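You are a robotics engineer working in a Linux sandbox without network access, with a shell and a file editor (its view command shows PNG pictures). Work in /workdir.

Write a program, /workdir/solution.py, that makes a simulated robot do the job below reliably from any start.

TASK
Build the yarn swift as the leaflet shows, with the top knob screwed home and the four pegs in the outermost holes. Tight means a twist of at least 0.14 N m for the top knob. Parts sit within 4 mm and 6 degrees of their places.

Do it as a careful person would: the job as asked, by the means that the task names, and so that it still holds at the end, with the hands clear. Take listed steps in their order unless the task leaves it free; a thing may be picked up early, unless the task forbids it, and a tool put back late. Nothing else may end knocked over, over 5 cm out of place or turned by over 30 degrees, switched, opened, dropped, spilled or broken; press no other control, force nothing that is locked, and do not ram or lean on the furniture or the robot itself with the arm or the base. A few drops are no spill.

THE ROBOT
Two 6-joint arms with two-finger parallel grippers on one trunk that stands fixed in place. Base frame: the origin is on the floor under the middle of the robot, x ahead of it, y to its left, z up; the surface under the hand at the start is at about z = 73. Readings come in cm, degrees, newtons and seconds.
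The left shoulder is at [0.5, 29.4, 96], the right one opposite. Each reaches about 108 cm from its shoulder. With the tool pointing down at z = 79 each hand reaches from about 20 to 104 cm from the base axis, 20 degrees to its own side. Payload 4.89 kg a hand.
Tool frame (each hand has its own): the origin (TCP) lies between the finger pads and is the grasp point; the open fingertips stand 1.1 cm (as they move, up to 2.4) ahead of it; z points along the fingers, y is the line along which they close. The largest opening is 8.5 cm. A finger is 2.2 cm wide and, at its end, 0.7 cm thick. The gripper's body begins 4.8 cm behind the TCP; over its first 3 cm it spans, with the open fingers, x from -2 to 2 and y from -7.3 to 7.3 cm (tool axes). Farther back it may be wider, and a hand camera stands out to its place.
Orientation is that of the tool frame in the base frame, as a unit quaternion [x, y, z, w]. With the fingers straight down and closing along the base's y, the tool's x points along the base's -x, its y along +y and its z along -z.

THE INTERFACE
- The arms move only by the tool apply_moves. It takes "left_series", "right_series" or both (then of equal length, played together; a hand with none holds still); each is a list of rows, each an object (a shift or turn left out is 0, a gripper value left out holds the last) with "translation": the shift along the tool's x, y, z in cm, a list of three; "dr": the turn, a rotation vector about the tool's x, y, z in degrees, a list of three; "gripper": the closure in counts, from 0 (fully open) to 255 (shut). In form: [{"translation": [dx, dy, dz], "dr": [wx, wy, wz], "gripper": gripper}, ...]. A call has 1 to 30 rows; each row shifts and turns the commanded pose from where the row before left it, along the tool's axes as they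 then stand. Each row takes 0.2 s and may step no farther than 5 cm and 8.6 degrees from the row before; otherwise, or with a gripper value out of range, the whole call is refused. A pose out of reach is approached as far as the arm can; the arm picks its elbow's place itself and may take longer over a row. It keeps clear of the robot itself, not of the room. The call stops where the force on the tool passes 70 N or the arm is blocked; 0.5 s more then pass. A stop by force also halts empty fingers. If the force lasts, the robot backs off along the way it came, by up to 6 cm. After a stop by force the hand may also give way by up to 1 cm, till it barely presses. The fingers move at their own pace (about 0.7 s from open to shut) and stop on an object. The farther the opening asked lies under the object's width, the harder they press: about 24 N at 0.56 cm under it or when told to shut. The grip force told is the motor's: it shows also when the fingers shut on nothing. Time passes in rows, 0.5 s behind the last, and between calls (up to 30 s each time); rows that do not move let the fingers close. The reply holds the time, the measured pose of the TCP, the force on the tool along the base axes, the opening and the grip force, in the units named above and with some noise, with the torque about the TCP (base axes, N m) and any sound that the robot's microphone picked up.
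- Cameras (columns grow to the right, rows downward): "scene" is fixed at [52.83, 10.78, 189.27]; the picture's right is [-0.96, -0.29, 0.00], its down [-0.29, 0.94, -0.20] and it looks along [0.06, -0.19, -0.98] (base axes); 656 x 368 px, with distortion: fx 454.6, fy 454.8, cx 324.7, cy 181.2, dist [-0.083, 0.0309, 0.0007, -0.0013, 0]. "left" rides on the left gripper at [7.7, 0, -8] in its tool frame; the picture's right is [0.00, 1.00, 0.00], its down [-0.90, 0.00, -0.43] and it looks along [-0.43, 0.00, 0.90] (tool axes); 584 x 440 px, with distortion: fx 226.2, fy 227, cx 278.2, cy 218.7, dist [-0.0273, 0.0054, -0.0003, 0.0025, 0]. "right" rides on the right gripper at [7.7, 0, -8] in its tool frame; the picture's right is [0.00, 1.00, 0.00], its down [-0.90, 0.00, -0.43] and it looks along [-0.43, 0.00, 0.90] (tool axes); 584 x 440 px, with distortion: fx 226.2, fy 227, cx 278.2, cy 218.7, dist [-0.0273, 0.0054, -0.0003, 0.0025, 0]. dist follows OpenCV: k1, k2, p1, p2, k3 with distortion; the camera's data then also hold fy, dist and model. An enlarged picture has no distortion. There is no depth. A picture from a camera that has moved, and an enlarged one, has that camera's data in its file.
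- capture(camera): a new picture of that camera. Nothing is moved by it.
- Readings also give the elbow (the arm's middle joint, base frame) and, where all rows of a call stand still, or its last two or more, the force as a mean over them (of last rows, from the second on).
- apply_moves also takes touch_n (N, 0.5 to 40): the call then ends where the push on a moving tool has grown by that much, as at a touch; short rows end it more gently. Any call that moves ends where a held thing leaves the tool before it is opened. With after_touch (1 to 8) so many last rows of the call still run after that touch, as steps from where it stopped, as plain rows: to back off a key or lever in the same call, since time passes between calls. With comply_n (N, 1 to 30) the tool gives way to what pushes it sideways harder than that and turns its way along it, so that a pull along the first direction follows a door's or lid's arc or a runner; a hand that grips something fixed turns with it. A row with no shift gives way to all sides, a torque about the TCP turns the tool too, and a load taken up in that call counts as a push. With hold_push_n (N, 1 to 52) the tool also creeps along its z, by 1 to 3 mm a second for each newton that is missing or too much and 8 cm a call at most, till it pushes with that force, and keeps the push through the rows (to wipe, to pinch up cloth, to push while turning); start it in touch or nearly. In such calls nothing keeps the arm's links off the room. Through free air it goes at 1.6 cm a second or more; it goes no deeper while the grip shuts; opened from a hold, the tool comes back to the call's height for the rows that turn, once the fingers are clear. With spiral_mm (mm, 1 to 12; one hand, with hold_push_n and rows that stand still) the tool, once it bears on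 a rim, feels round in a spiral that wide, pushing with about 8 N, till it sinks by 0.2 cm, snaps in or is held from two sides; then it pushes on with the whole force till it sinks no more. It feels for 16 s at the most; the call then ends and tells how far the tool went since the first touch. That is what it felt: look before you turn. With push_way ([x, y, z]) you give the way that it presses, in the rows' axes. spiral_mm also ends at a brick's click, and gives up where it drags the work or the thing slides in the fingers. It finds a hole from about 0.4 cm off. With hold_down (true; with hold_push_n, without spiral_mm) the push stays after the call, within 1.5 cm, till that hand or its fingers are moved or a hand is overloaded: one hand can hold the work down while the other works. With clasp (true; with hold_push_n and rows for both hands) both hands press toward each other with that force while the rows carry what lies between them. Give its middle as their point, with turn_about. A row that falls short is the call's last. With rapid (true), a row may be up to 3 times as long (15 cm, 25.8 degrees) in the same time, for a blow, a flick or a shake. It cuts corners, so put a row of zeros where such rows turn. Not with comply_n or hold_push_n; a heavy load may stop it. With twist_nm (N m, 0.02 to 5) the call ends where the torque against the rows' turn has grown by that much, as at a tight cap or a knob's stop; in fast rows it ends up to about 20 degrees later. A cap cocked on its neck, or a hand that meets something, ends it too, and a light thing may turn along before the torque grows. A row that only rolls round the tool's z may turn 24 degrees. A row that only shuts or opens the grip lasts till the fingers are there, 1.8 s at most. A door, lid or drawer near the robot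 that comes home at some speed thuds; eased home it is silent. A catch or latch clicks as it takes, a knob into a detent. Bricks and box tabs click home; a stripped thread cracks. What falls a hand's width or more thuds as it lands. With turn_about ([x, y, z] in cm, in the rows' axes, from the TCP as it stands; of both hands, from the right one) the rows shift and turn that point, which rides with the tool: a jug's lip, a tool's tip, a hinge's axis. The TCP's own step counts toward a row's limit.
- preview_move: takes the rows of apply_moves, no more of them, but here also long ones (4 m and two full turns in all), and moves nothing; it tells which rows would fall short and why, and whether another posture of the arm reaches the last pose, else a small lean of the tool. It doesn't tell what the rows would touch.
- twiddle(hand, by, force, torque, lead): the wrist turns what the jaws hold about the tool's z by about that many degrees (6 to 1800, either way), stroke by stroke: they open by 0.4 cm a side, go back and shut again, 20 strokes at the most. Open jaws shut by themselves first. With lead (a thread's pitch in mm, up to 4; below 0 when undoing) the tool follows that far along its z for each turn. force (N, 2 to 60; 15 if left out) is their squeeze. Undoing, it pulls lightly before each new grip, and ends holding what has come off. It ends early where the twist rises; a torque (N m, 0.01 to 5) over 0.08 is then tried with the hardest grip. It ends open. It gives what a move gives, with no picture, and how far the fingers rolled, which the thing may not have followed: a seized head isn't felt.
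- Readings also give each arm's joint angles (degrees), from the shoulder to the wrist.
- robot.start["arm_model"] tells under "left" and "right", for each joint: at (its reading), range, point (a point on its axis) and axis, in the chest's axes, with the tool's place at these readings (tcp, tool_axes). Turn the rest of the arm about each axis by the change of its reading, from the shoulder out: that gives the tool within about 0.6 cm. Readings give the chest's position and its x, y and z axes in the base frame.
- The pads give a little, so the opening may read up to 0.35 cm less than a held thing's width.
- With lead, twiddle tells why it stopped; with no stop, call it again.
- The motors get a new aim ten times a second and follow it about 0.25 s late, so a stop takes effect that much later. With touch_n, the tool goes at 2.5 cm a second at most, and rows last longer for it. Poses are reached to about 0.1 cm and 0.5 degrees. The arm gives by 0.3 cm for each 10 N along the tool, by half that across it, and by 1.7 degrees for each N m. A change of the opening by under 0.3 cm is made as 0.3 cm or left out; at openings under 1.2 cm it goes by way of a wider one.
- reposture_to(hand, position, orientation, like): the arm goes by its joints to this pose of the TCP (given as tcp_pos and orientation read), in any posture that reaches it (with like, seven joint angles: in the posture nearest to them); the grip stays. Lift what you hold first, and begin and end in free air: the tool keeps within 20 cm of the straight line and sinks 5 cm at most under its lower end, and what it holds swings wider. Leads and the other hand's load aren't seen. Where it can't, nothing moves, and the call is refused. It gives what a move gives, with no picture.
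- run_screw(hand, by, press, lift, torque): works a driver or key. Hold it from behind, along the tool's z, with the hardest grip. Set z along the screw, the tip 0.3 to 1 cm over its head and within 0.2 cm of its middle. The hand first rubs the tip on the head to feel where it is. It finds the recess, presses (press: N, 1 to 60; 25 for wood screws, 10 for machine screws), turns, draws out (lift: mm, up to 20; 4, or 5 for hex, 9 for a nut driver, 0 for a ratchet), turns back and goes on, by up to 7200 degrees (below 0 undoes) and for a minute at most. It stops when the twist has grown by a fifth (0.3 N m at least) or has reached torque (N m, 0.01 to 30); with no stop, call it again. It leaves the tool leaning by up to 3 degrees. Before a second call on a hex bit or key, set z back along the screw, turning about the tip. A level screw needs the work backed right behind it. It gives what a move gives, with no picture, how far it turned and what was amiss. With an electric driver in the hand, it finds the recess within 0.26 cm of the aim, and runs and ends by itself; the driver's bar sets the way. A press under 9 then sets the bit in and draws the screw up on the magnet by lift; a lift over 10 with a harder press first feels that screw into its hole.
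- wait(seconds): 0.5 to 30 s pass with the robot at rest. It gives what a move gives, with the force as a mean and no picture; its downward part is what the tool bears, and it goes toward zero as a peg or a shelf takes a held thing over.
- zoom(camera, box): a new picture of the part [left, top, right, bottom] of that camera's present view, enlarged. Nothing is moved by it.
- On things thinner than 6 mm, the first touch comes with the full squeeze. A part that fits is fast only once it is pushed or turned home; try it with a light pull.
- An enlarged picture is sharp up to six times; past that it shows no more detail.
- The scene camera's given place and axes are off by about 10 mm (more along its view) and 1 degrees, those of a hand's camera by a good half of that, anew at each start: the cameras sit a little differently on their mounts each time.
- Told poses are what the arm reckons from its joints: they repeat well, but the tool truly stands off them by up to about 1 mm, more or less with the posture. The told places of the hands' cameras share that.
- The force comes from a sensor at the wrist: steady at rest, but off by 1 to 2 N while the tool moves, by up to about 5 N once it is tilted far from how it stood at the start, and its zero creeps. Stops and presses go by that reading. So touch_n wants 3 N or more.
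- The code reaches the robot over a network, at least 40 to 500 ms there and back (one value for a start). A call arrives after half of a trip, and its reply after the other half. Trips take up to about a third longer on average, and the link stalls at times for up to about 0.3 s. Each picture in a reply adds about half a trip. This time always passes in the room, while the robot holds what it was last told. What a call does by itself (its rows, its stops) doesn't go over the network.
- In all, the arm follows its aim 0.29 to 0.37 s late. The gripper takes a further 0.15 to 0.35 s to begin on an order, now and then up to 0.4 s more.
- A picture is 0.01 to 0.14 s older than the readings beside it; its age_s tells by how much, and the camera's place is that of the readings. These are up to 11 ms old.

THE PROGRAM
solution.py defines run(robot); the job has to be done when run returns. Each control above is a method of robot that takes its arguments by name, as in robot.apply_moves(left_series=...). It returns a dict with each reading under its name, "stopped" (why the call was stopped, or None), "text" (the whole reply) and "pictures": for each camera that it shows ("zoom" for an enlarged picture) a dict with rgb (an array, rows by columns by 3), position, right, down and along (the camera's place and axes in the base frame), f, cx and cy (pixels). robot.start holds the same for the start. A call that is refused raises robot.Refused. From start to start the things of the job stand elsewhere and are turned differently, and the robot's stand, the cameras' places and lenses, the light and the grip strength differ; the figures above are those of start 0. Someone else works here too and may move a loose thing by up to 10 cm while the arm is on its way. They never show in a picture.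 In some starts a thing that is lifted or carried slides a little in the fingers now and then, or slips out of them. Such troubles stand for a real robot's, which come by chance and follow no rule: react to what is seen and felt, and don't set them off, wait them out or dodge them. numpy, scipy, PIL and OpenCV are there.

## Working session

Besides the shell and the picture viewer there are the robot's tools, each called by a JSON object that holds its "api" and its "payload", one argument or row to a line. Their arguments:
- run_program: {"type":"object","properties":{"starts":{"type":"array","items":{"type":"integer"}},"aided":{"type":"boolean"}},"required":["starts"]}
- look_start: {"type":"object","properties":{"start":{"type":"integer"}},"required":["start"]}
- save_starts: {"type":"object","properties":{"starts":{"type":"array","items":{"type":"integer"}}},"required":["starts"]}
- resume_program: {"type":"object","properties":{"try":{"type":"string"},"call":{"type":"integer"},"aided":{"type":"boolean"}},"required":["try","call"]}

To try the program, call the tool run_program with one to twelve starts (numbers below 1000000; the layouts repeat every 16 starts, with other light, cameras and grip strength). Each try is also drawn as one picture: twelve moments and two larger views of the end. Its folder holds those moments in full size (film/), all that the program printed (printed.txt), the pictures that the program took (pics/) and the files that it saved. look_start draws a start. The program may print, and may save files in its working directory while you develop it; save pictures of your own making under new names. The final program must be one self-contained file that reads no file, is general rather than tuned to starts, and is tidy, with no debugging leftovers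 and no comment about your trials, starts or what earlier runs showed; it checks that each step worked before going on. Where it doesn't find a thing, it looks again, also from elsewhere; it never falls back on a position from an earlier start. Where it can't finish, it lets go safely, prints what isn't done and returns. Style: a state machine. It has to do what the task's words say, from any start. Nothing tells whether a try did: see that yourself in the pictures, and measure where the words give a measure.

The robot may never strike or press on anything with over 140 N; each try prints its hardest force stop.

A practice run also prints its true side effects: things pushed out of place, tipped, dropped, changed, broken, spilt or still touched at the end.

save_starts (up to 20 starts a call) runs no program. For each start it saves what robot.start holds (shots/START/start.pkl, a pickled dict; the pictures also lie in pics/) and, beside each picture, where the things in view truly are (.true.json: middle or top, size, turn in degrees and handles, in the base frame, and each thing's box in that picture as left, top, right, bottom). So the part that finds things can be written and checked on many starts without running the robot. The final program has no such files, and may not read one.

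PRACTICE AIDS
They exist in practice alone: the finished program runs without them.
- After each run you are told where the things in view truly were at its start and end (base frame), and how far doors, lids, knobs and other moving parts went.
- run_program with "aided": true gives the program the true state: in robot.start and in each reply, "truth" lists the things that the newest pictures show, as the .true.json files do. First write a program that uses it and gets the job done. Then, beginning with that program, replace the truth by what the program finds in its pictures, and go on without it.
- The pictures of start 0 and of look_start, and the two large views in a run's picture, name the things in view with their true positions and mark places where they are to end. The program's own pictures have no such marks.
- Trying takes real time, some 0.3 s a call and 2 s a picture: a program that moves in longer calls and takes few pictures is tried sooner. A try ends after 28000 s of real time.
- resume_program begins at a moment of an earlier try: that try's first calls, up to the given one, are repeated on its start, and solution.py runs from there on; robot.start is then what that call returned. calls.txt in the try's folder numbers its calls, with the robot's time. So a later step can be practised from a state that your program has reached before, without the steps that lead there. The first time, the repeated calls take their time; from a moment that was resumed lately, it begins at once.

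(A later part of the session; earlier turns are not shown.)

```bash
cd /workdir && cat src/c_vision.py
```

```text
# ---------------------------------------------------------------- pictures

GREEN = (-0.19, 0.16)


class View:
    """A picture without distortion, the pose of its camera, and the grippers that show in it."""

    def __init__(self, picture, mount=np.eye(4), blockers=()):
        axes = np.column_stack([picture[name] for name in ("right", "down", "along")])
        self.pose = frame(picture["position"], Rotation.from_matrix(axes).as_matrix()) @ mount
        self.focal = picture["f"]
        self.centre = np.array([picture["cx"], picture["cy"]])
        self.size = np.array(picture["rgb"].shape[1::-1])
        self.blockers = list(blockers)
        self.tones = np.log(cv2.GaussianBlur(picture["rgb"].astype(np.float32), (0, 0), 0.9) + 12)

    def remounted(self, correction):
        view = copy(self)
        view.pose = self.pose @ correction
        return view

    def project(self, points):
        """The pixels and depths of points."""
        local = apply(inv(self.pose), points)
        depth = np.maximum(local[..., 2:], 0.5)
        return self.centre + self.focal * local[..., :2] / depth, depth[..., 0]

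    def shows(self, pixels, margin=4):
        return ((pixels > margin) & (pixels < self.size - 1 - margin)).all(-1)

    def sample(self, image, pixels):
        whole = np.clip(np.rint(pixels), 0, self.size - 1).astype(int)
        return image[whole[..., 1], whole[..., 0]]

    def edge_pixels(self, points, ways):
        """Where points on edges appear, the edges' normals there, and the cm per pixel."""
        pixels, depth = self.project(points)
        along = unit(self.project(points + 0.01 * ways)[0] - pixels)
        return pixels, along[..., ::-1] * [1, -1], depth / self.focal

    def hides(self, points, things):
        """Which points lie behind one of the things or behind a gripper."""
        rays = self.pose[:3, 3] - points
        lengths, ways = norm(rays, axis=1) - 3, unit(rays)
        hidden = np.zeros(len(points), bool)
        for limit, group in ((-0.03, things), (0.1, self.blockers)):
            for shape, pose in group:
                starts, local_ways = apply(inv(pose), points), ways @ pose[:3, :3]
                index = np.flatnonzero(~hidden)
                travel = np.full(len(index), 0.15)
                for _ in range(24):
                    distance = shape.distance(starts[index] + local_ways[index] * travel[:, None])
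                    hidden[index[distance < limit]] = True
                    travel = travel + np.maximum(distance, 0.2)
                    going = (distance >= limit) & (travel < lengths[index])
                    index, travel = index[going], travel[going]
                    if len(index) == 0:
                        break
        return hidden

    @cached_property
    def colours(self):
        """A mask for each colour, judged against the table's green to undo the colour cast."""
        hue = -np.diff(self.tones, axis=2)
        table = hue[(hue[..., 1] - hue[..., 0] > 0.22) & (hue[..., 0] < -0.04) & (hue[..., 1] > 0)]
        red, yellow = np.moveaxis(hue - (np.median(table, 0) if len(table) > 2000 else GREEN), 2, 0)
        return {"green": (red < 0.09) & (np.abs(yellow) < 0.11),
                "red": red > 0.44,
                "pale": (red > 0.2) & (red < 0.52) & (yellow > 0.05) & (yellow < 0.4),
                "brass": (red > 0.2) & (yellow > 0.33),
                "paper": (red > 0.1) & (red < 0.3) & (yellow < 0.05)}

    def has(self, colour, points, unseen=False):
        """Which points appear in that colour; those outside the picture count as unseen says."""
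        pixels = self.project(points)[0]
        return np.where(self.shows(pixels), self.sample(self.colours[colour], pixels), unseen)

    @cached_property
    def crisp_edges(self):
        """Per pixel, the doubled direction of a sharp edge; soft shadows count for little."""
        dx, dy = (cv2.Sobel(self.tones, -1, *order, scale=1 / 8) for order in ((1, 0), (0, 1)))
        strength = np.sqrt((dx * dx + dy * dy).sum(2))
        scale = strength ** 2 + (1.5 * cv2.blur(strength, (13, 13))) ** 2 + 0.012 ** 2
        return np.dstack([(dx * dx - dy * dy).sum(2) / scale, 2 * (dx * dy).sum(2) / scale])

    def nearest_edges(self, pixels, normals, reach):
        """The offset along each normal, in pixels, of the likeliest edge, and its clearness."""
        offsets = np.arange(-int(reach) - 7, int(reach) + 8)
        across = pixels[:, None] + normals[:, None] * offsets[:, None]
        along = (normals[:, ::-1] * [1, -1])[:, None]
        profile = np.mean([cv2.remap(self.tones, (across + k * along).astype(np.float32), None,
                                     cv2.INTER_LINEAR, borderMode=cv2.BORDER_REPLICATE)
                           for k in (-3, -1.5, 0, 1.5, 3)], 0)
        slope = norm(np.gradient(profile, axis=1), axis=2)
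        ridge = slope - cv2.blur(slope, (11, 1))
        before, here, after = slope[:, 5:-7], slope[:, 6:-6], slope[:, 7:-5]
        clear = np.maximum(ridge[:, 6:-6] - 0.002, 0) * (here >= before) * (here > after)
        clear /= clear + 0.006
        best = np.argmax(clear * np.exp(-(offsets[6:-6] / reach) ** 2), 1)
        before, here, after, clear = (v[np.arange(len(best)), best] for v in (before, here, after, clear))
        nudge = 0.5 * (before - after) / np.minimum(before - 2 * here + after, -1e-6)
        return offsets[6:-6][best] + np.clip(nudge, -0.5, 0.5), clear


# ---------------------------------------------------------------- fitting shapes to pictures

# How far a guess may be off, along and about the shape's own axes.
FREE = (2.0, 2.0, 2.0, 20.0, 20.0, 20.0)
FLAT = (2.0, 2.0, 0.5, 0.1, 0.1, 20.0)
ROCKING = (2.0, 2.0, 0.5, 1.0, 3.0, 10.0)
PINCHED = (1.0, 0.3, 1.0, 0.5, 10.0, 0.5)
GOOD = 0.5


@dataclass
class Fit:
    """A shape's pose; marks tells for each view which edge points were sought and how they matched."""
    shape: Shape
    pose: np.ndarray
    mount: np.ndarray = field(default_factory=frame)
    marks: list = field(default_factory=list)

    def match(self, within=np.inf):
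        matches = np.concatenate([[]] + [match[np.abs(own[:, 0]) < within] for own, match in self.marks])
        return matches.sum() / (len(matches) + 10)

    @property
    def quality(self):
        return self.match()

    @property
    def likeness(self):
        """The quality, with weight on the middle, where one bar differs from its mate."""
        return (self.match() + self.match(2.6)) / 2


def small_move(step):
    return frame(step[:3], Rotation.from_rotvec(step[3:]).as_matrix())


def visible_edges(shape, pose, view, things):
    edges = shape.fine
    index = np.flatnonzero(edges.facing(apply(inv(pose), view.pose[:3, 3])))
    index = index[view.shows(view.project(apply(pose, edges.point[index]))[0])]
    return index[~view.hides(apply(pose, edges.point[index]), [(shape, pose), *things])]


def fit(shape, guess, views, things=(), spread=FREE, reach=0.4, calibrate=False):
    """Moves a shape from a guess until its edges lie on those of the views.

    Edges are sought as far as reach at first, and the things may hide some.
    With calibrate, the views' common camera mount is corrected as well.
    """
    middle = shift(z=shape.height / 2)
    stiffness = 1 / np.square([*spread[:3], *np.radians(spread[3:]),
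                               *[1.0 if calibrate else 1e-5] * 3, *[0.02 if calibrate else 1e-6] * 3])
    result, total = Fit(shape, guess), np.zeros(12)
    for round_, shrink in enumerate((1, 1, 0.7, 0.5, 0.35, 0.25, 0.15, 0.1, 0.0, 0.0)):
        if round_ % 3 == 0:
            indices = [visible_edges(shape, result.pose, view, things) for view in views]
        matrix, target = np.diag(stiffness), -stiffness * total
        result.marks = []
        for view, index in zip(views, indices):
            if len(index) == 0:
                continue
            own = shape.fine.point[index]
            points = apply(result.pose, own)
            pixels, normals, size = view.edge_pixels(points, shape.fine.way[index] @ result.pose[:3, :3].T)
            span = max(reach * shrink / np.median(size), 0.05 / np.median(size), 2.5)
            offset, clear = view.nearest_edges(pixels, normals, span)
            local = apply(inv(view.pose), points)
            slope = np.column_stack([normals, -(normals * local[:, :2]).sum(1) / local[:, 2]])
            own_slope = slope @ view.pose[:3, :3].T @ result.pose[:3, :3]
            jacobian = np.hstack([own_slope, np.cross(own - middle[:3, 3], own_slope),
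                                  -slope, -np.cross(local, slope)])
            weight = clear / (1 + (2.5 * offset / span) ** 2) / (0.03 + size) ** 2
            weight *= min(1, 80 / len(index))
            matrix += jacobian.T @ (weight[:, None] * jacobian)
            target += jacobian.T @ (weight * offset * size)
            result.marks.append((own, clear * np.exp(-0.5 * (offset / (0.7 + 0.02 / size)) ** 2)))
        step = np.linalg.solve(matrix, target)
        total += step
        result.pose = result.pose @ middle @ small_move(step[:6]) @ inv(middle)
        if calibrate:
            result.mount = result.mount @ small_move(step[6:])
            views = [view.remounted(small_move(step[6:])) for view in views]
    return result


def best_fit(fits):
    return max(fits, key=lambda result: result.likeness, default=Fit(None, None))


# ---------------------------------------------------------------- finding shapes in pictures

SURFACES = TABLE + np.array([0.0, 0.8, 1.6])


def edge_scores(shape, poses, view, blur):
    """For each pose, how well the view's edges, blurred by so many cm, follow the shape's."""
    edges = shape.coarse
    sigma = max(1.0, blur * view.focal / np.median(view.project(poses[:, :3, 3])[1]))
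    evidence = cv2.GaussianBlur(view.crisp_edges, (0, 0), min(sigma, 30)) * sigma
    scores = []
    for chunk in np.array_split(poses, len(poses) // 1500 + 1):
        eyes = np.einsum("nji,nj->ni", chunk[:, :3, :3], view.pose[:3, 3] - chunk[:, :3, 3])
        owner, index = np.nonzero(edges.facing(eyes))
        axes = chunk[owner, :3, :3]
        points = np.einsum("nij,nj->ni", axes, edges.point[index]) + chunk[owner, :3, 3]
        pixels, normals, _ = view.edge_pixels(points, np.einsum("nij,nj->ni", axes, edges.way[index]))
        (nx, ny), (a, b) = normals.T, view.sample(evidence, pixels).T
        value = np.minimum(a * (nx * nx - ny * ny) + b * 2 * nx * ny, 0.8) * view.shows(pixels)
        scores.append(np.bincount(owner, value, len(chunk)) / (np.bincount(owner, None, len(chunk)) + 1))
    return np.concatenate(scores)


def tipped(shape, angle, height):
    return shift(z=height) @ turn("y", angle) @ shift(z=-shape.height / 2)


def stances(shape, upset):
    """The ways in which a shape may rest on a surface; with upset, those after a fall as well."""
    def around(count, angle=360):
        return turn("z", np.linspace(0, angle, count, endpoint=False))

    if shape is LEAFLET:
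        return around(90)
    if isinstance(shape, Bar):
        return around(60, 180)
    ways = [around(1)]
    if upset and shape is PEG:
        ways += [around(60) @ tipped(shape, 88, 0.85)]
    elif upset:
        ways += [around(8) @ tipped(shape, 22, shape.height / 2 + 0.3), around(16) @ tipped(shape, 80, shape.radius)]
    if upset and shape is KNOB:
        ways += [around(1) @ tipped(shape, 180, shape.height / 2)]
    return np.vstack(ways)


def spots_around(centre, radius, step, heights=SURFACES):
    offsets = np.arange(-radius, radius + 1e-6, step)
    return lattice(centre[0] + offsets, centre[1] + offsets, heights)


def likely_poses(shape, views, spots, count, upset=False, apart=True):
    """The poses over the spots that suit the views' colours and edges best, the best first.

    They differ in place or, if they need not lie apart, in stance.
    """
    ways, poses = stances(shape, upset), []
    for way in ways:
        probes = spots[:, None] + apply(way, shape.probes)
        agreed = np.all([view.has(shape.colour, probes, True).mean(1) > 0.6 for view in views], 0)
        seen = sum(view.has(shape.colour, probes[agreed]).mean(1) for view in views) > 0.6
        poses.append(frame(spots[agreed][seen]) @ way)
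    poses = np.vstack(poses)
    if len(poses) == 0:
        return []
    scores = sum(edge_scores(shape, poses, view, shape.blur) for view in views)
    middles, axes = apply(poses, shape.height / 2 * UP), poses[:, :3, 2]
    best = []
    while len(best) < count and scores.max() > 0:
        index = np.argmax(scores)
        best.append(poses[index])
        near = norm(middles - middles[index], axis=1) < min(shape.radius, 3.0) + 0.7
        scores[near & (apart | (axes @ axes[index] > 0.95))] = 0
    return best


def home_in(shape, guess, views, things=(), reach=0.6):
    """Fits a shape from a rough guess, which may have slid along it if it is long."""
    pose = fit(shape, guess, views, things, reach=reach).pose
    if shape.extent > 5:
        along = UP if shape is PEG else np.array([1.0, 0.0, 0.0])
        poses = pose @ frame(np.outer(np.arange(-6, 6, 0.15), along))
        pose = poses[np.argmax(sum(edge_scores(shape, poses, view, 0.12) for view in views))]
    return fit(shape, pose, views, things, reach=reach / 2)
```

```bash
cd /workdir && cat src/d_hand.py
```

```text
# ---------------------------------------------------------------- the robot

CAMERA = frame((7.7, 0, -8), np.array([[0, 1, 0], [-0.9022, 0, -0.4313], [-0.4313, 0, 0.9022]]).T)
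UPPER_LINK, FORE_LINK, WRIST_OFFSET, WRIST_LINK, TOOL_LINK = 42.5, 39.2, 13.39, 10.0, 24.2
TOOL_BALLS = np.array([(0, 0, -1), (0, 0, -7), (0, 0, -15), (8, 0, -10)], float)
BALL_RADII = np.array([4.0, 7.0, 5.0, 3.0] + [6.0] * 14)


class Link:
    """The robot and its latest readings."""

    def __init__(self, robot):
        self.robot, self.readings = robot, robot.start

    def call(self, control, **arguments):
        try:
            reply = getattr(self.robot, control)(**arguments)
        except self.robot.Refused as refusal:
            raise Setback(f"{control} was refused: {refusal}") from refusal
        if "left_tcp_pos" in reply:
            self.readings = reply
        return reply

    def zoom(self, camera, box=None):
        height, width = self.robot.start["pictures"][camera]["rgb"].shape[:2]
        return self.call("zoom", camera=camera, box=box or [0, 0, width, height])["pictures"]["zoom"]


@dataclass
class Posture:
    """An arm's swing about its base, elbow bend and tool roll, and the balls that cover it."""
    swing: np.ndarray
    bend: np.ndarray
    roll: np.ndarray
    balls: np.ndarray

    def possible(self, margin):
        return (self.bend > 10 + 2 * margin) & (self.bend < 160 - margin) & (np.abs(self.roll) < 175 - margin)


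class Hand:
    """One arm with its gripper and camera; hold is the pose of its part in the tool's frame."""

    def __init__(self, link, side):
        self.link, self.side = link, side
        self.inward = 1 if side == "right" else -1
        self.base = np.array(link.readings["chest position"]) + (6, -42 * self.inward, 0)
        self.rest = tool_pose(self.base + (30, -6 * self.inward, 12), 180)
        self.mount, self.calibrated = frame(), False
        self.part = self.hold = None

    def reading(self, name):
        return np.array(self.link.readings[f"{self.side}_{name}"])

    @property
    def pose(self):
        return frame(self.reading("tcp_pos"), Rotation.from_quat(self.reading("orientation")).as_matrix())

    @property
    def opening(self):
        return round(float(self.reading("grip_width")), 1)

    def span(self, points):
        return norm((points - self.base)[..., :2], axis=-1)

    def posture(self, poses):
        along, across = poses[:, :3, 2], poses[:, :3, 0]
        wrist = poses[:, :3, 3] - TOOL_LINK * along
        aside = np.arcsin(np.minimum(WRIST_OFFSET / self.span(wrist), 1))
        swing = np.radians(bearing(wrist - self.base)) - self.inward * aside
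        out = np.column_stack([np.cos(swing), np.sin(swing), 0 * swing])
        offset = self.inward * WRIST_OFFSET * np.cross(UP, out)
        back = unit(np.cross(np.cross(UP, out), along))
        joint = wrist + WRIST_LINK * back
        reach = joint - offset - self.base
        cosine = ((reach ** 2).sum(1) - UPPER_LINK ** 2 - FORE_LINK ** 2) / (2 * UPPER_LINK * FORE_LINK)
        bend = np.arccos(np.clip(cosine, -1, 1))
        lift = (np.arctan2((reach * out).sum(1), reach[:, 2])
                - np.arctan2(FORE_LINK * np.sin(bend), UPPER_LINK + FORE_LINK * np.cos(bend)))
        elbow = self.base + UPPER_LINK * (np.sin(lift)[:, None] * out + np.cos(lift)[:, None] * UP)
        roll = np.arctan2((np.cross(back, across) * along).sum(1), (back * across).sum(1))
        balls = [apply(poses, TOOL_BALLS), np.stack([wrist, joint, joint - offset / 2], 1),
                 np.linspace(joint - offset, elbow, 6, axis=1),
                 np.linspace(elbow + offset, self.base + offset, 5, axis=1)]
        return Posture(*np.degrees([swing, bend, roll]), np.concatenate(balls, 1))

    def path(self, start, end, step=4.0):
        """Poses along a straight line, turning the way round that the last joint allows."""
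        ends = self.posture(np.array([start, end]))
        angles = tool_angles(start)
        change = tool_angles(end) - angles
        allowed = np.diff(ends.swing - ends.roll)[0]
        change[0] = allowed + wrap(change[0] - allowed)
        count = int(max(1, np.ceil(gap(start, end) / step), np.ceil(np.abs(change).sum() / 8)))
        share = np.arange(1, count + 1)[:, None] / count
        return tool_pose(start[:3, 3] + share * (end - start)[:3, 3], *(angles + share * change).T)

    def rows(self, path):
        steps = inv(np.array([self.pose, *path[:-1]])) @ path
        return [{"translation": step[:3, 3].tolist(),
                 "dr": Rotation.from_matrix(step[:3, :3]).as_rotvec(degrees=True).tolist()}
                for step in steps]

    def play(self, rows, **options):
        """Runs rows and tells whether a touch ended them; any other stop is a setback."""
        for first in range(0, len(rows), 30):
            series = {f"{self.side}_series": rows[first:first + 30]}
            stopped = self.link.call("apply_moves", **series, **options)["stopped"]
            self.track_part()
            if stopped and not options:
                raise Setback(f"the {self.side} hand was {stopped}")
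            if stopped:
                return True
        return False

    def track_part(self):
        """Keeps the held part's pose up to date and notices when it has left the fingers."""
        part = self.part
        if part is None:
            return
        part.pose = self.pose @ self.hold
        if self.opening < part.shape.width - 0.7:
            self.part = None
            part.lose()
            raise Setback(f"the {part.name} slipped out of the fingers")

    def follow(self, path):
        self.play(self.rows(path) + [{}] * 2)

    def move(self, target, step=2.0):
        self.follow(self.path(self.pose, target, step))

    def settle(self, target):
        """Goes to a pose close by and takes up what is left of the error."""
        self.move(target, 1.0)
        for _ in range(3):
            if gap(self.pose, target) > 0.035:
                self.move(target)

    def feel(self, target, step=0.5, force=5.0):
        """Goes slowly toward a pose and tells whether a touch came first."""
        return self.play(self.rows(self.path(self.pose, target, step)), touch_n=force)

    def rise(self, height, step=2.0):
        self.move(shift(z=height) @ self.pose, step)

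    def grip(self, opening):
        self.play([{"gripper": int(np.clip((8.53 - opening) / 0.0335, 0, 255))}, {}, {}])

    def release(self, opening):
        self.part = None
        self.grip(opening)

    def solids(self):
        return [(shape, self.pose) for shape in gripper(self.opening)]

    def box_around(self, point, half):
        """The part of the camera's picture that reaches half cm above and below a point."""
        lens = self.link.robot.start["pictures"][self.side]
        size = np.array(lens["rgb"].shape[1::-1])
        local = apply(inv(self.pose @ CAMERA @ self.mount), point)
        scale = lens["f"] / max(local[2], 1.0)
        extent = size * np.clip(2 * half * scale / size[1], 1 / 6, 1)
        corner = np.clip((lens["cx"], lens["cy"]) + scale * local[:2] - extent / 2, 0, size - extent)
        return [int(value) for value in (*corner, *(corner + extent))]
```

```bash
cd /workdir && cat src/e_plan.py
```

```text
# ---------------------------------------------------------------- the parts and the room

AIR = TABLE + 14.5
CELLS = lattice(np.arange(0, 170), np.arange(-110, 160), [TABLE]).reshape(170, 270, 3)


@dataclass(eq=False)
class Part:
    """A part of the kit. It first meets its base entry cm above its seat there."""
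    name: str
    shape: Shape
    base: "Part" = None
    seat: np.ndarray = None
    entry: float = 0.0
    pose: np.ndarray = None
    last_pose: np.ndarray = None
    placed: bool = False
    fast: bool = False

    @property
    def middle(self):
        return apply(self.pose, self.shape.height / 2 * UP)

    def lose(self):
        self.pose, self.last_pose, self.placed = None, self.pose, False

    def goal(self):
        """Its upright pose below the point where it enters the base as that stands now."""
        return levelled(self.base.pose @ self.seat @ shift(z=self.entry)) @ shift(z=-self.entry)

    def level_goal(self):
        """Its pose when the base, which may rock on the axle, lies level."""
        return levelled(self.base.pose) @ self.seat


def kit():
    """The parts in the order of the leaflet; the pegs of one arm follow each other."""
    foot = Part("foot", FOOT)

    def on_axle(name, shape, height, yaw=0):
        return Part(name, shape, foot, level(height * UP, yaw), AXLE_TOP - height)

    lower = on_axle("lower arm", LOWER_ARM, 4.8, 45)
    upper = Part("upper arm", UPPER_ARM, lower, turn("z", 90), lower.entry)
    pegs = [Part(f"peg in the {arm.name}", PEG, arm, shift(x, 0, arm.shape.height - TENON), TENON)
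            for arm in (lower, upper) for x in (PEG_CIRCLE, -PEG_CIRCLE)]
    return [foot, on_axle("cross foot", CROSS, 0, 90), on_axle("spacer", SPACER, 2.2),
            on_axle("washer", WASHER, 4.4), lower, upper, on_axle("knob", KNOB, 6.6), *pegs]


def spins(shape):
    """The turns about its axis that leave a shape as it was."""
    return turn("z", np.arange(0, 360, 180 if isinstance(shape, Bar) else 15))


def spun_like(shape, pose, other):
    """A pose, spun as far as its shape allows to match another."""
    angle = heading(inv(pose) @ other @ turn("z", 90)) - 90
    return pose @ turn("z", 180 * round(angle / 180) if isinstance(shape, Bar) else angle)


def squared(shape, hold):
    """A hold as the flat pads leave it: the part in their middle, with its y along theirs."""
    y = np.array([0.0, np.sign(hold[1, 1]) if isinstance(shape, Bar) else -1.0, 0.0])
    z = unit(hold[:3, 2] * [1, 0, 1])
    waist = apply(hold, shape.waist * UP) * [1, 0, 1]
    return frame(waist, np.column_stack([np.cross(y, z), y, z])) @ shift(z=-shape.waist)


def slant(tools):
    return 180 - lean(tools)


def grasps(shape, pose, offset=4.4):
    """Tool poses that take a part, each with its pitch to the part and a cost for a poor view."""
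    if isinstance(shape, Bar):
        x, yaw, pitch = lattice((-offset, offset), (0, 180), np.arange(-40, 41, 10)).T
        costs = 0.5 * ((x < 0) != (yaw == 0))
    else:
        pose = spun_like(shape, pose, level((0, 0, 0), bearing(pose[:3, 2]) if lean(pose) > 5 else 0))
        x, yaw, pitch = lattice([0], np.arange(0, 360, 15), np.arange(-60, 61, 10)).T
        costs = 3.0 * (shape is PEG) * (pitch > 10)
    tip = fingertip(shape.width)
    contacts = pose @ tool_pose(np.outer(x, (1, 0, 0)) + shape.waist * UP, yaw, pitch)
    tools = contacts @ shift(z=shape.depth - tip)
    floor = lowest(shape, pose) + (-0.13 if shape is WASHER else 0.2)
    tools[:, 2, 3] += np.maximum(floor - lowest(gripper(shape.width)[0], tools), 0)
    x, y, z = (inv(tools) @ contacts)[:, :3, 3].T
    fine = (np.abs(x) < 0.9) & (np.abs(y) < 0.3) & (z < tip - 0.25) & (slant(tools) < 56)
    return tools[fine], pitch[fine], (costs + (pitch / 50) ** 2)[fine]


def cheapest(bounds, cost):
    """The index and value of the least cost(index), which is never under bounds[index]."""
    best, least = None, np.inf
    for index in np.argsort(bounds):
        if bounds[index] >= least:
            break
        value = cost(index)
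        if value < least:
            best, least = index, value
    return best, least


@dataclass
class Grasp:
    part: Part
    hand: Hand = None
    tool: np.ndarray = None
    opening: float = 0.0
    cost: float = np.inf


class Room:
    """What stands where, and the ways that the hands can take between it."""

    def __init__(self, robot):
        self.link = Link(robot)
        self.hands = [Hand(self.link, side) for side in ("left", "right")]
        self.parts = kit()
        self.foot = self.parts[0]
        self.fixtures = []
        self.table = self.bare = None

    def other(self, hand):
        return self.hands[hand is self.hands[0]]

    def things(self, *without):
        return self.fixtures + [(part.shape, part.pose) for part in self.parts
                                if part.pose is not None and part not in without
                                and not (part.placed and self.foot.pose is None)]

    def missing(self, shape=None):
        return [part for part in self.parts if part.pose is None and shape in (None, part.shape)]

    def put(self, part, pose):
        """Notes where a part is; the foot takes along what sits on it."""
        before = part.last_pose if part.pose is None else part.pose
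        if part is self.foot and before is not None:
            pose = spun_like(FOOT, pose, before)
            for rider in self.parts[1:]:
                if rider.placed:
                    rider.pose = levelled(pose) @ inv(levelled(before)) @ rider.pose
        part.pose = pose

    def slack(self, hand, tools, opening, things, other_tool):
        """For each pose, the room to spare around the gripper and the arm."""
        fingers, body = gripper(opening)
        balls = hand.posture(tools).balls
        others = self.other(hand).posture(other_tool[None]).balls[0]
        between = norm(balls[:, :, None] - others, axis=-1) - BALL_RADII[:, None] - BALL_RADII
        links = [(shape.distance(apply(inv(pose), balls[:, 4:])) - shape.berth).min(1) - 7
                 for shape, pose in things]
        return np.min([separation(fingers, tools, things) - 0.1, separation(body, tools, things) - 0.5,
                       lowest(body, tools) - TABLE - 1.7, between.min((1, 2)) - 3, *links], 0)

    def strain(self, hand, tools):
        """How awkward each pose is for the arm; endless where it can't be taken."""
        posture = hand.posture(tools)
        cost = ((slant(tools) / 30) ** 2 + (np.maximum(48 - posture.bend, 0) / 15) ** 2
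                + (np.maximum(np.abs(posture.roll) - 130, 0) / 30) ** 2)
        return np.where(posture.possible(6), cost, np.inf)

    def crowding(self, hand, tool, opening, things, other_tool=None):
        """A cost for too little room at a pose and on the way straight down to it."""
        tools = frame(np.outer((0, 1.5, 3.5, 6, 9), UP)) @ tool
        other_tool = self.other(hand).rest if other_tool is None else other_tool
        slack = self.slack(hand, tools, opening, things, other_tool).min()
        reached = hand.posture(tools).possible(3).all()
        return 2 * max(1.2 - slack, 0) ** 2 if slack > 0 and reached else np.inf

    def placing(self, hand, part, hold, goals, opening):
        """The best tool pose that sets a part so held at one of the goals, and its cost."""
        tools, things = goals @ inv(hold), self.things(part)
        strains = self.strain(hand, tools)
        if hand.part:
            strains += np.abs(wrap(heading(tools) - heading(hand.pose))) / 600
        index, cost = cheapest(strains, lambda k: strains[k] + self.crowding(
            hand, shift(z=0.7) @ tools[k], opening, things))
        return None if index is None else tools[index], cost

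    def grasp(self, part, goals=None, hands=None, square=False, offset=4.4, other_tool=None, also=()):
        """The best way to take a part and, if there are goals, to bring it to one of them.

        With square, the tool has to point along the part's axis.
        """
        shape, things, best = part.shape, self.things(part) + list(also), Grasp(part)
        tools, pitches, costs = grasps(shape, part.pose, offset)
        if len(tools) == 0:
            return best
        holds = np.array([squared(shape, hold) for hold in inv(tools) @ part.pose])
        for hand, (play, surcharge) in product(hands or self.hands, ((1.6, 0.0), (0.9, 0.6))):
            opening = round(shape.width + play, 1)
            own = costs + surcharge + self.strain(hand, tools) + np.where(square & (pitches != 0), np.inf, 0)
            own += np.abs(hand.posture(tools).roll) / 600
            bounds = own.copy()
            if goals is not None:
                ends = (goals @ inv(holds)[:, None]).reshape(-1, 4, 4)
                bounds += self.strain(hand, ends).reshape(len(tools), -1).min(1)

            def cost(k):
                if separation(gripper(opening)[1], tools[k:k + 1], [(shape, part.pose)])[0] < 0.3:
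                    return np.inf
                total = own[k] + self.crowding(hand, tools[k], opening, things, other_tool)
                if goals is not None and total < np.inf:
                    total += self.placing(hand, part, holds[k], goals, opening)[1]
                return total

            index, total = cheapest(np.where(bounds < best.cost, bounds, np.inf), cost)
            if total < best.cost:
                best = Grasp(part, hand, tools[index], opening, total)
        return best

    def route(self, hand, target):
        """The lowest clear way to a pose: up, across and down; None if there is none."""
        start, part, things = hand.pose, hand.part, self.things(hand.part)
        step, other_tool = 2.5 if part else 4.0, self.other(hand).pose
        floor = TABLE + 4.5 if part and not self.missing(PEG) else AIR - 0.3
        if self.slack(hand, target[None], hand.opening, things, other_tool)[0] < 0:
            return None
        for height in np.arange(min(start[2, 3], target[2, 3]), 122, 2.5):
            up, over = (shift(z=max(height - pose[2, 3], 0)) @ pose for pose in (start, target))
            across = np.array([up, *hand.path(up, over, step)])
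            solids = [(shape, across) for shape in gripper(hand.opening)]
            solids += [(part.shape, across @ hand.hold)] if part else []
            path = np.vstack([hand.path(start, up, step), across[1:], hand.path(over, target, step)])
            if (min(lowest(*solid).min() for solid in solids) > floor
                    and hand.posture(path).possible(0).all()
                    and (not part or separation(*solids[-1], things).min() > 2.0)
                    and self.slack(hand, across, hand.opening, things, other_tool).min() > 1.5):
                return path
        return None

    def go(self, hand, target):
        path = self.route(hand, target)
        if path is None:
            raise Setback(f"the {hand.side} hand has no clear way")
        hand.follow(path)

    def park(self, hand):
        if gap(hand.pose, hand.rest) > 3:
            self.go(hand, hand.rest)

    def make_way(self, hand):
        """Parks the other hand unless it is holding something."""
        if not self.other(hand).part:
            self.park(self.other(hand))

    def inside(self, area, points):
        """How far points lie inside an area of the table, which is given as a mask over CELLS."""
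        depth = cv2.distanceTransform(area.astype(np.uint8), cv2.DIST_L2, 5)
        depth -= cv2.distanceTransform((~area).astype(np.uint8), cv2.DIST_L2, 5)
        index = np.clip(np.rint(points - CELLS[0, 0])[..., :2], 0, np.array(area.shape) - 1).astype(int)
        return depth[index[..., 0], index[..., 1]]

    def site_faults(self, feet):
        """For each pose of the foot, by how many cm in all the finished swift would lack room or reach."""
        def lacking(needed, values):
            return np.maximum(needed - values.reshape(len(feet), -1).min(1), 0)

        def spokes(radii, yaw):
            return apply(feet, np.vstack([apply(turn("z", yaw + quarter), np.outer(radii, (1, 0, 0)))
                                          for quarter in (0, 90, 180, 270)]))

        rotor, holes = spokes(np.arange(8, 22, 3.0), 45), spokes([PEG_CIRCLE], 45)
        faults = 2 * lacking(3.5, self.inside(self.bare, spokes(np.arange(2, 12, 3.0), 0)))
        faults += 0.3 * lacking(1.5, self.inside(self.table, holes))
        later = [(part.shape, part.pose) for part in self.parts[5:] if part.pose is not None and not part.placed]
        for shape, pose in later + [thing for thing in self.fixtures if thing[0] is LEAFLET]:
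            outline = apply(pose, shape.hull)[:, :2]
            faults += lacking(5 if shape is UPPER_ARM else 8, KDTree(outline).query(rotor[..., :2])[0])
        spans = np.array([hand.span(holes) for hand in self.hands])
        for part in self.parts[1:]:
            if part.pose is not None and not part.placed:
                limit = 96 if isinstance(part.shape, Bar) or part.shape is PEG else 85
                goal = spans.max(2) if part.shape is PEG else [hand.span(feet[:, :3, 3]) for hand in self.hands]
                faults += 0.5 * np.min([np.maximum(goal[k] - limit, 0) + 2 * max(hand.span(part.middle) - limit - 5, 0)
                                        for k, hand in enumerate(self.hands)], 0)
        for a, b in ((0, 2), (1, 3)):
            pair = np.minimum(np.maximum(spans[0, :, a], spans[1, :, b]), np.maximum(spans[0, :, b], spans[1, :, a]))
            faults += np.maximum(pair - 94, 0)
        return faults

    def best_site(self):
        """The foot's pose if the swift can be built there, else a better one close by."""
        now = levelled(self.foot.pose)
        moves = lattice(*[np.arange(-22, 23, 2)] * 2, np.arange(-25, 26, 5))
        feet = level(now[:3, 3] + moves * [1, 1, 0], heading(now) + moves[:, 2])
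        effort = norm(moves * [1, 1, 0.3], axis=1)
        return feet[np.argmin(self.site_faults(feet) + 1.0 * (effort > 0) + 0.1 * effort)]

    def resting_places(self, part):
        """Poses on the bare table, handy for both hands, in which a part can be put down."""
        shape = part.shape
        spots = CELLS[::3, ::3][self.bare[::3, ::3]]
        spots = spots[self.inside(self.bare, spots) > 5]
        spans = np.max([hand.span(spots) for hand in self.hands], 0)
        spots = spots[np.argsort(spans + 0.3 * norm(spots - part.middle, axis=1))]
        ways = turn("z", np.arange(0, 360, 30))
        if shape is PEG:
            ways = np.vstack(ways[:, None] @ tipped(PEG, 88, 0.85) @ turn("z", (0, 180)))
        places = []
        for spot in spots:
            poses = frame(spot) @ ways
            poses = poses[self.inside(self.bare, apply(poses, shape.hull)).min(1) > 3]
            places += list(poses[separation(shape, poses, self.things(part)) > 4.9])
            if len(places) > 60:
                break
        if not places:
            raise Setback(f"there is no room to put down the {part.name}")
        return np.array(places)
```

```bash
cd /workdir && cat src/f_look.py
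```

```text
# ---------------------------------------------------------------- looking and handling

SIGHT = unit(np.array([-0.3, 0.0, 0.95]))
KIN = ((FOOT, CROSS), (LOWER_ARM, UPPER_ARM), (SPACER, KNOB), (WASHER,), (PEG,))


def frame_size(shape):
    """The cm that a picture of a shape has to take in to each side of its middle."""
    return max(shape.radius, shape.height / 2) * 0.9 + 3


class Bench(Room):
    """Finds and measures the parts with the cameras, and takes hold of them."""

    def __init__(self, robot):
        super().__init__(robot)
        self.overview = []
        self.random = np.random.default_rng(0)

    def view(self, hand, point, half):
        picture = self.link.zoom(hand.side, hand.box_around(point, half))
        return View(picture, hand.mount, [solid for each in self.hands for solid in each.solids()])

    def tour(self, hand, point, distance, slants):
        """Brings the camera to look at a point from each slant in turn, from different sides."""
        self.make_way(hand)
        yaws, pitches = lattice(np.arange(0, 360, 15), np.arange(-40, 61, 10)).T
        tools = tool_pose(np.zeros((len(yaws), 3)), yaws, pitches)
        rays = tools[:, :3, :3] @ SIGHT
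        tools[:, :3, 3] = point - distance * rays - tools[:, :3, :3] @ CAMERA[:3, 3]
        solids = gripper(hand.opening)
        tools[:, :3, 3] -= rays * (np.maximum(AIR - np.minimum(*[lowest(solid, tools) for solid in solids]), 0)
                                   / -rays[:, 2])[:, None]
        costs = self.strain(hand, tools) / 2 + self.random.uniform(0, 0.3, len(tools))
        rolls = hand.posture(tools).roll
        for wanted in slants:
            turning = np.abs(rolls - hand.posture(hand.pose[None]).roll) / 150
            total = costs + turning + ((np.degrees(np.arccos(-rays[:, 2])) - wanted) / 10) ** 2
            order = [index for index in np.argsort(total)[:60] if total[index] < np.inf]
            for index in order:
                path = self.route(hand, tools[index])
                if path is not None:
                    break
            else:
                raise Setback(f"the {hand.side} camera can't get a view")
            hand.follow(path)
            apart = np.degrees(np.arccos(np.clip(rays @ rays[index], -1, 1)))
            costs += (np.maximum(36 - apart, 0) / 8) ** 2
            yield

    def look(self, hand, point, halves, distance=26, slants=(32, 32)):
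        return [self.view(hand, point, half) for _ in self.tour(hand, point, distance, slants) for half in halves]

    def look_at(self, hand, shape, pose):
        half = frame_size(shape)
        return self.look(hand, apply(pose, shape.height / 2 * UP), [half], max(26, 1.4 * half))

    def take_overview(self):
        self.overview += [View(self.link.zoom("scene"))]
        self.overview += [View(self.link.zoom(hand.side), hand.mount) for hand in self.hands]

    def map_room(self):
        """Finds the table, the leaflet on it and the wall behind it in the overview."""
        green = np.any([view.has("green", CELLS) for view in self.overview], 0).astype(np.uint8)
        green = cv2.morphologyEx(green, cv2.MORPH_OPEN, np.ones((5, 5), np.uint8))
        count, labels, stats, _ = cv2.connectedComponentsWithStats(cv2.dilate(green, np.ones((15, 15), np.uint8)))
        if count < 2:
            raise Setback("the table is not to be seen")
        cells = cv2.findNonZero(green * (labels == 1 + np.argmax(stats[1:, cv2.CC_STAT_AREA])))
        self.table = cv2.fillConvexPoly(0 * green, cv2.convexHull(cells), 1) > 0
        spots = CELLS[::2, ::2][self.table[::2, ::2]]
        leaflet = max((fit(LEAFLET, guess, [view], spread=(4, 4, 1, 2, 2, 10), reach=3)
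                       for view in self.overview for guess in likely_poses(LEAFLET, [view], spots, 1)),
                      key=lambda result: result.quality, default=Fit(None, None))
        if leaflet.quality < 0.3:
            raise Setback("the leaflet is not to be seen")
        back = heading(leaflet.pose) + 90
        back += wrap(-cv2.minAreaRect(cells)[2] - back, 90)
        wall = turn("z", back) @ shift(x=apply(turn("z", -back), CELLS[self.table])[:, 0].max())
        self.fixtures = [(LEAFLET, levelled(leaflet.pose)), (WALL, wall)]

    def map_bare_table(self, hand):
        """Notes where the table is free of everything but the foot."""
        views = self.look(hand, self.foot.middle, [60], 40, (18, 18))
        covered = np.all([view.has("red", CELLS, True) | view.has("pale", CELLS, True) for view in views], 0)
        own = FOOT.distance(apply(inv(self.foot.pose), CELLS + UP)) < 1.5
        self.bare = (self.inside(self.table, CELLS) > 2) & (own | ~covered)
        self.bare &= LEAFLET.distance(apply(inv(self.fixtures[0][1]), CELLS + UP)) > 2

    def patches(self, colour):
        """The middles of patches of a colour in the overview that no known part accounts for."""
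        cells = CELLS[self.table] + 1.5 * UP
        shown = [cells[view.has(colour, cells)] for view in self.overview]
        cells = np.unique(np.vstack([points[~view.hides(points, self.fixtures[:1])]
                                     for view, points in zip(self.overview, shown)]), axis=0)
        while True:
            for shape, pose in self.things():
                cells = cells[shape.distance(apply(inv(pose), cells)) > 3.5]
            if len(cells) < 3:
                return
            groups = KDTree(cells).query_ball_point(cells, 14)
            middle = cells[max(groups, key=len)].mean(0)
            cells = cells[norm(cells - middle, axis=1) > 16]
            yield middle

    def calibrate(self, hand):
        """Learns how the hand's camera truly sits from views of one of the two feet."""
        for spot in sorted(list(self.patches("red"))[:5], key=hand.span):
            views = self.look(hand, spot, [24], 38, [18])
            spots = spots_around(spot, 16, 0.8)
            result = best_fit(home_in(shape, guess, views) for shape in (FOOT, CROSS)
                              for guess in likely_poses(shape, views, spots, 3))
            if result.likeness < 0.45:
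                continue
            middle, mount = apply(result.pose, UP), hand.mount
            for _ in self.tour(hand, middle, 27, (25, 30, 30, 5, 40)):
                views.append(self.view(hand, apply(result.pose, UP), 14))
                for reach in (1.2, 0.4):
                    result = best_fit(fit(shape, result.pose, views, reach=reach, calibrate=True)
                                      for shape in (FOOT, CROSS))
                    hand.mount = hand.mount @ result.mount
                    views = [view.remounted(result.mount) for view in views]
            if result.quality > 0.55:
                hand.calibrated = True
                return
            hand.mount = mount
        raise Setback(f"the {hand.side} camera could not be calibrated")

    def places_to_look(self):
        """Where the missing parts were last, where their colours show, and then the whole table."""
        for part in self.missing():
            if part.pose is None and part.last_pose is not None:
                yield part.last_pose[:3, 3] * [1, 1, 0] + (TABLE + 1.5) * UP
        if any(part.last_pose is not None for part in self.missing()):
            for hand in self.hands:
                self.park(hand)
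            self.overview = []
            self.take_overview()
        for colour in ("brass", "red", "pale"):
            for spot in self.patches(colour):
                if not any(part.shape.colour == colour for part in self.missing()):
                    break
                yield spot
        sweep = CELLS[::28, ::28][self.table[::28, ::28]] + 1.5 * UP
        yield from (spot for spot in sweep if min(hand.span(spot) for hand in self.hands) < 100)

    def search(self):
        """Looks for the missing parts until all are found or no place is left."""
        for spot in self.places_to_look():
            hand = min(self.hands, key=lambda each: each.span(spot) - 40 * bool(each.part))
            try:
                views = self.look(hand, spot, [25], 38, (26, 26))
                for upset, shape in product((False, True), (FOOT, CROSS, LOWER_ARM, UPPER_ARM, WASHER, PEG, SPACER, KNOB)):
                    if self.missing(shape) and not (upset and isinstance(shape, Bar)):
                        self.find(hand, shape, spot, views, upset)
            except Setback as setback:
                print(f"While searching: {setback}.")
            if not self.missing():
                return

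    def vacant(self, points):
        return np.all([shape.distance(apply(inv(pose), points)) > 0.4 for shape, pose in self.things()], 0)

    def find(self, hand, shape, spot, views, upset):
        """Takes a close look at whatever resembles a shape in views of the table around a spot."""
        spots = spots_around(spot, 24, 1.6 * shape.blur)
        spots = spots[(self.inside(self.table, spots) > -3) & self.vacant(spots + shape.height / 2 * UP)]
        for guess in likely_poses(shape, views, spots, len(self.missing(shape)) + 3, upset):
            if self.missing(shape) and self.vacant(apply(guess, shape.height / 2 * UP)):
                rough = home_in(shape, guess, views, self.things())
                if rough.quality > 0.42 and self.vacant(apply(rough.pose, shape.height / 2 * UP)):
                    self.identify(hand, rough)

    def identify(self, hand, rough):
        """Tells from close by which part a find is, and how it lies."""
        views, things = self.look_at(hand, rough.shape, rough.pose), self.things()
        kin = next(kin for kin in KIN if rough.shape in kin)
        fits = [home_in(shape, rough.pose, views, things) for shape in kin]
        if best_fit(fits).quality < 0.68 and rough.shape.extent < 5:
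            middle = apply(rough.pose, rough.shape.height / 2 * UP)
            fits += [home_in(shape, guess, views, things) for shape in kin for guess in
                     likely_poses(shape, views, spots_around(middle, 1.6, 0.4), 6, upset=True, apart=False)]
        best = best_fit(fits)
        if best.quality > GOOD and self.missing(best.shape) and self.vacant(apply(best.pose, best.shape.height / 2 * UP)):
            self.put(self.missing(best.shape)[0], best.pose)

    def refit(self, part, views, reach=0.5):
        """Measures a part again near where it was; it is lost if the last view doesn't bear that out."""
        flat, things = part is self.foot, self.things(part)
        guess = levelled(part.pose) if flat else part.pose
        spread = FLAT if flat else ROCKING if part.placed and part.shape.extent > 20 else FREE
        result = fit(part.shape, guess, views, things, spread, reach)
        if result.quality < 0.6:
            result = best_fit([result, fit(part.shape, fit(part.shape, guess, views, things, spread, 1.5).pose,
                                           views, things, spread)])
        if min(result.quality, Fit(None, None, marks=result.marks[-1:]).quality + 0.1) < GOOD - 0.05:
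            (self.foot if part.placed and part.shape is not PEG else part).lose()
            raise Setback(f"the {part.name} is not where it was")
        self.put(part, result.pose)
        return result

    def refit_hold(self, hand, views):
        """Measures how the held part sits in the fingers, where it may have slid or swung."""
        part, tool = hand.part, hand.pose
        shape, things = part.shape, self.things(part)
        guess = tool @ squared(shape, hand.hold)
        result = fit(shape, guess, views, things, PINCHED, 0.5)
        if result.quality < 0.6:
            x, z, swing = lattice(*[np.arange(-2, 2.1, 0.2)] * 2, np.arange(-30, 31, 2)).T
            pivot = shift(z=fingertip(shape.width) - shape.depth)
            poses = tool @ frame(np.column_stack([x, 0 * x, z])) @ pivot @ turn("y", swing) @ inv(tool @ pivot) @ guess
            scores = sum(edge_scores(shape, poses, view, 0.15) for view in views)
            result = best_fit([result] + [fit(shape, poses[index], views, things, PINCHED, 0.4)
                                          for index in np.argsort(-scores)[:40:8]])
        if result.quality < GOOD - 0.1:
            raise Setback(f"the {part.name} can't be made out in the fingers")
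        hand.hold, part.pose = inv(tool) @ result.pose, result.pose
        return result

    def views_of_work(self, hand):
        """A wide and a close picture of the held part where it will meet its base."""
        part = hand.part
        point = part.pose[:3, 3] - 0.8 * UP
        return [self.view(hand, point, 17), self.view(hand, point, 6 if isinstance(part.shape, Bar) else 4.5)]

    def take(self, grasp, views):
        """Closes the hand on a part, with a last look just before; the views show where it lay."""
        hand, part, shape = grasp.hand, grasp.part, grasp.part.shape
        self.make_way(hand)
        hand.grip(grasp.opening)
        hover = shift(z=3.5) @ grasp.tool
        low = min(lowest(solid, hover) for solid in gripper(grasp.opening))
        self.go(hand, shift(z=max(AIR - low, 0)) @ hover)
        if low < AIR and hand.feel(hover, 0.8):
            part.lose()
            raise Setback(f"something is in the way above the {part.name}")
        hand.settle(hover)
        before = part.pose
        self.refit(part, [*views, self.view(hand, part.middle, frame_size(shape))])
        tool = spun_like(shape, part.pose, before) @ inv(before) @ grasp.tool
        if not isinstance(shape, Bar):
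            tool = frame(tool[:3, 3], grasp.tool[:3, :3])
        hand.settle(shift(z=3.5) @ tool)
        if hand.feel(tool):
            if gap(hand.pose, tool) > 0.7:
                raise Setback(f"the fingers met something at the {part.name}")
            hand.rise(0.2)
        else:
            hand.settle(tool)
        hand.grip(0)
        if not -0.55 < hand.opening - shape.width < 0.3:
            hand.grip(grasp.opening)
            raise Setback(f"the fingers missed the {part.name}")
        hand.part, hand.hold = part, squared(shape, inv(hand.pose) @ part.pose)
        hand.track_part()
```

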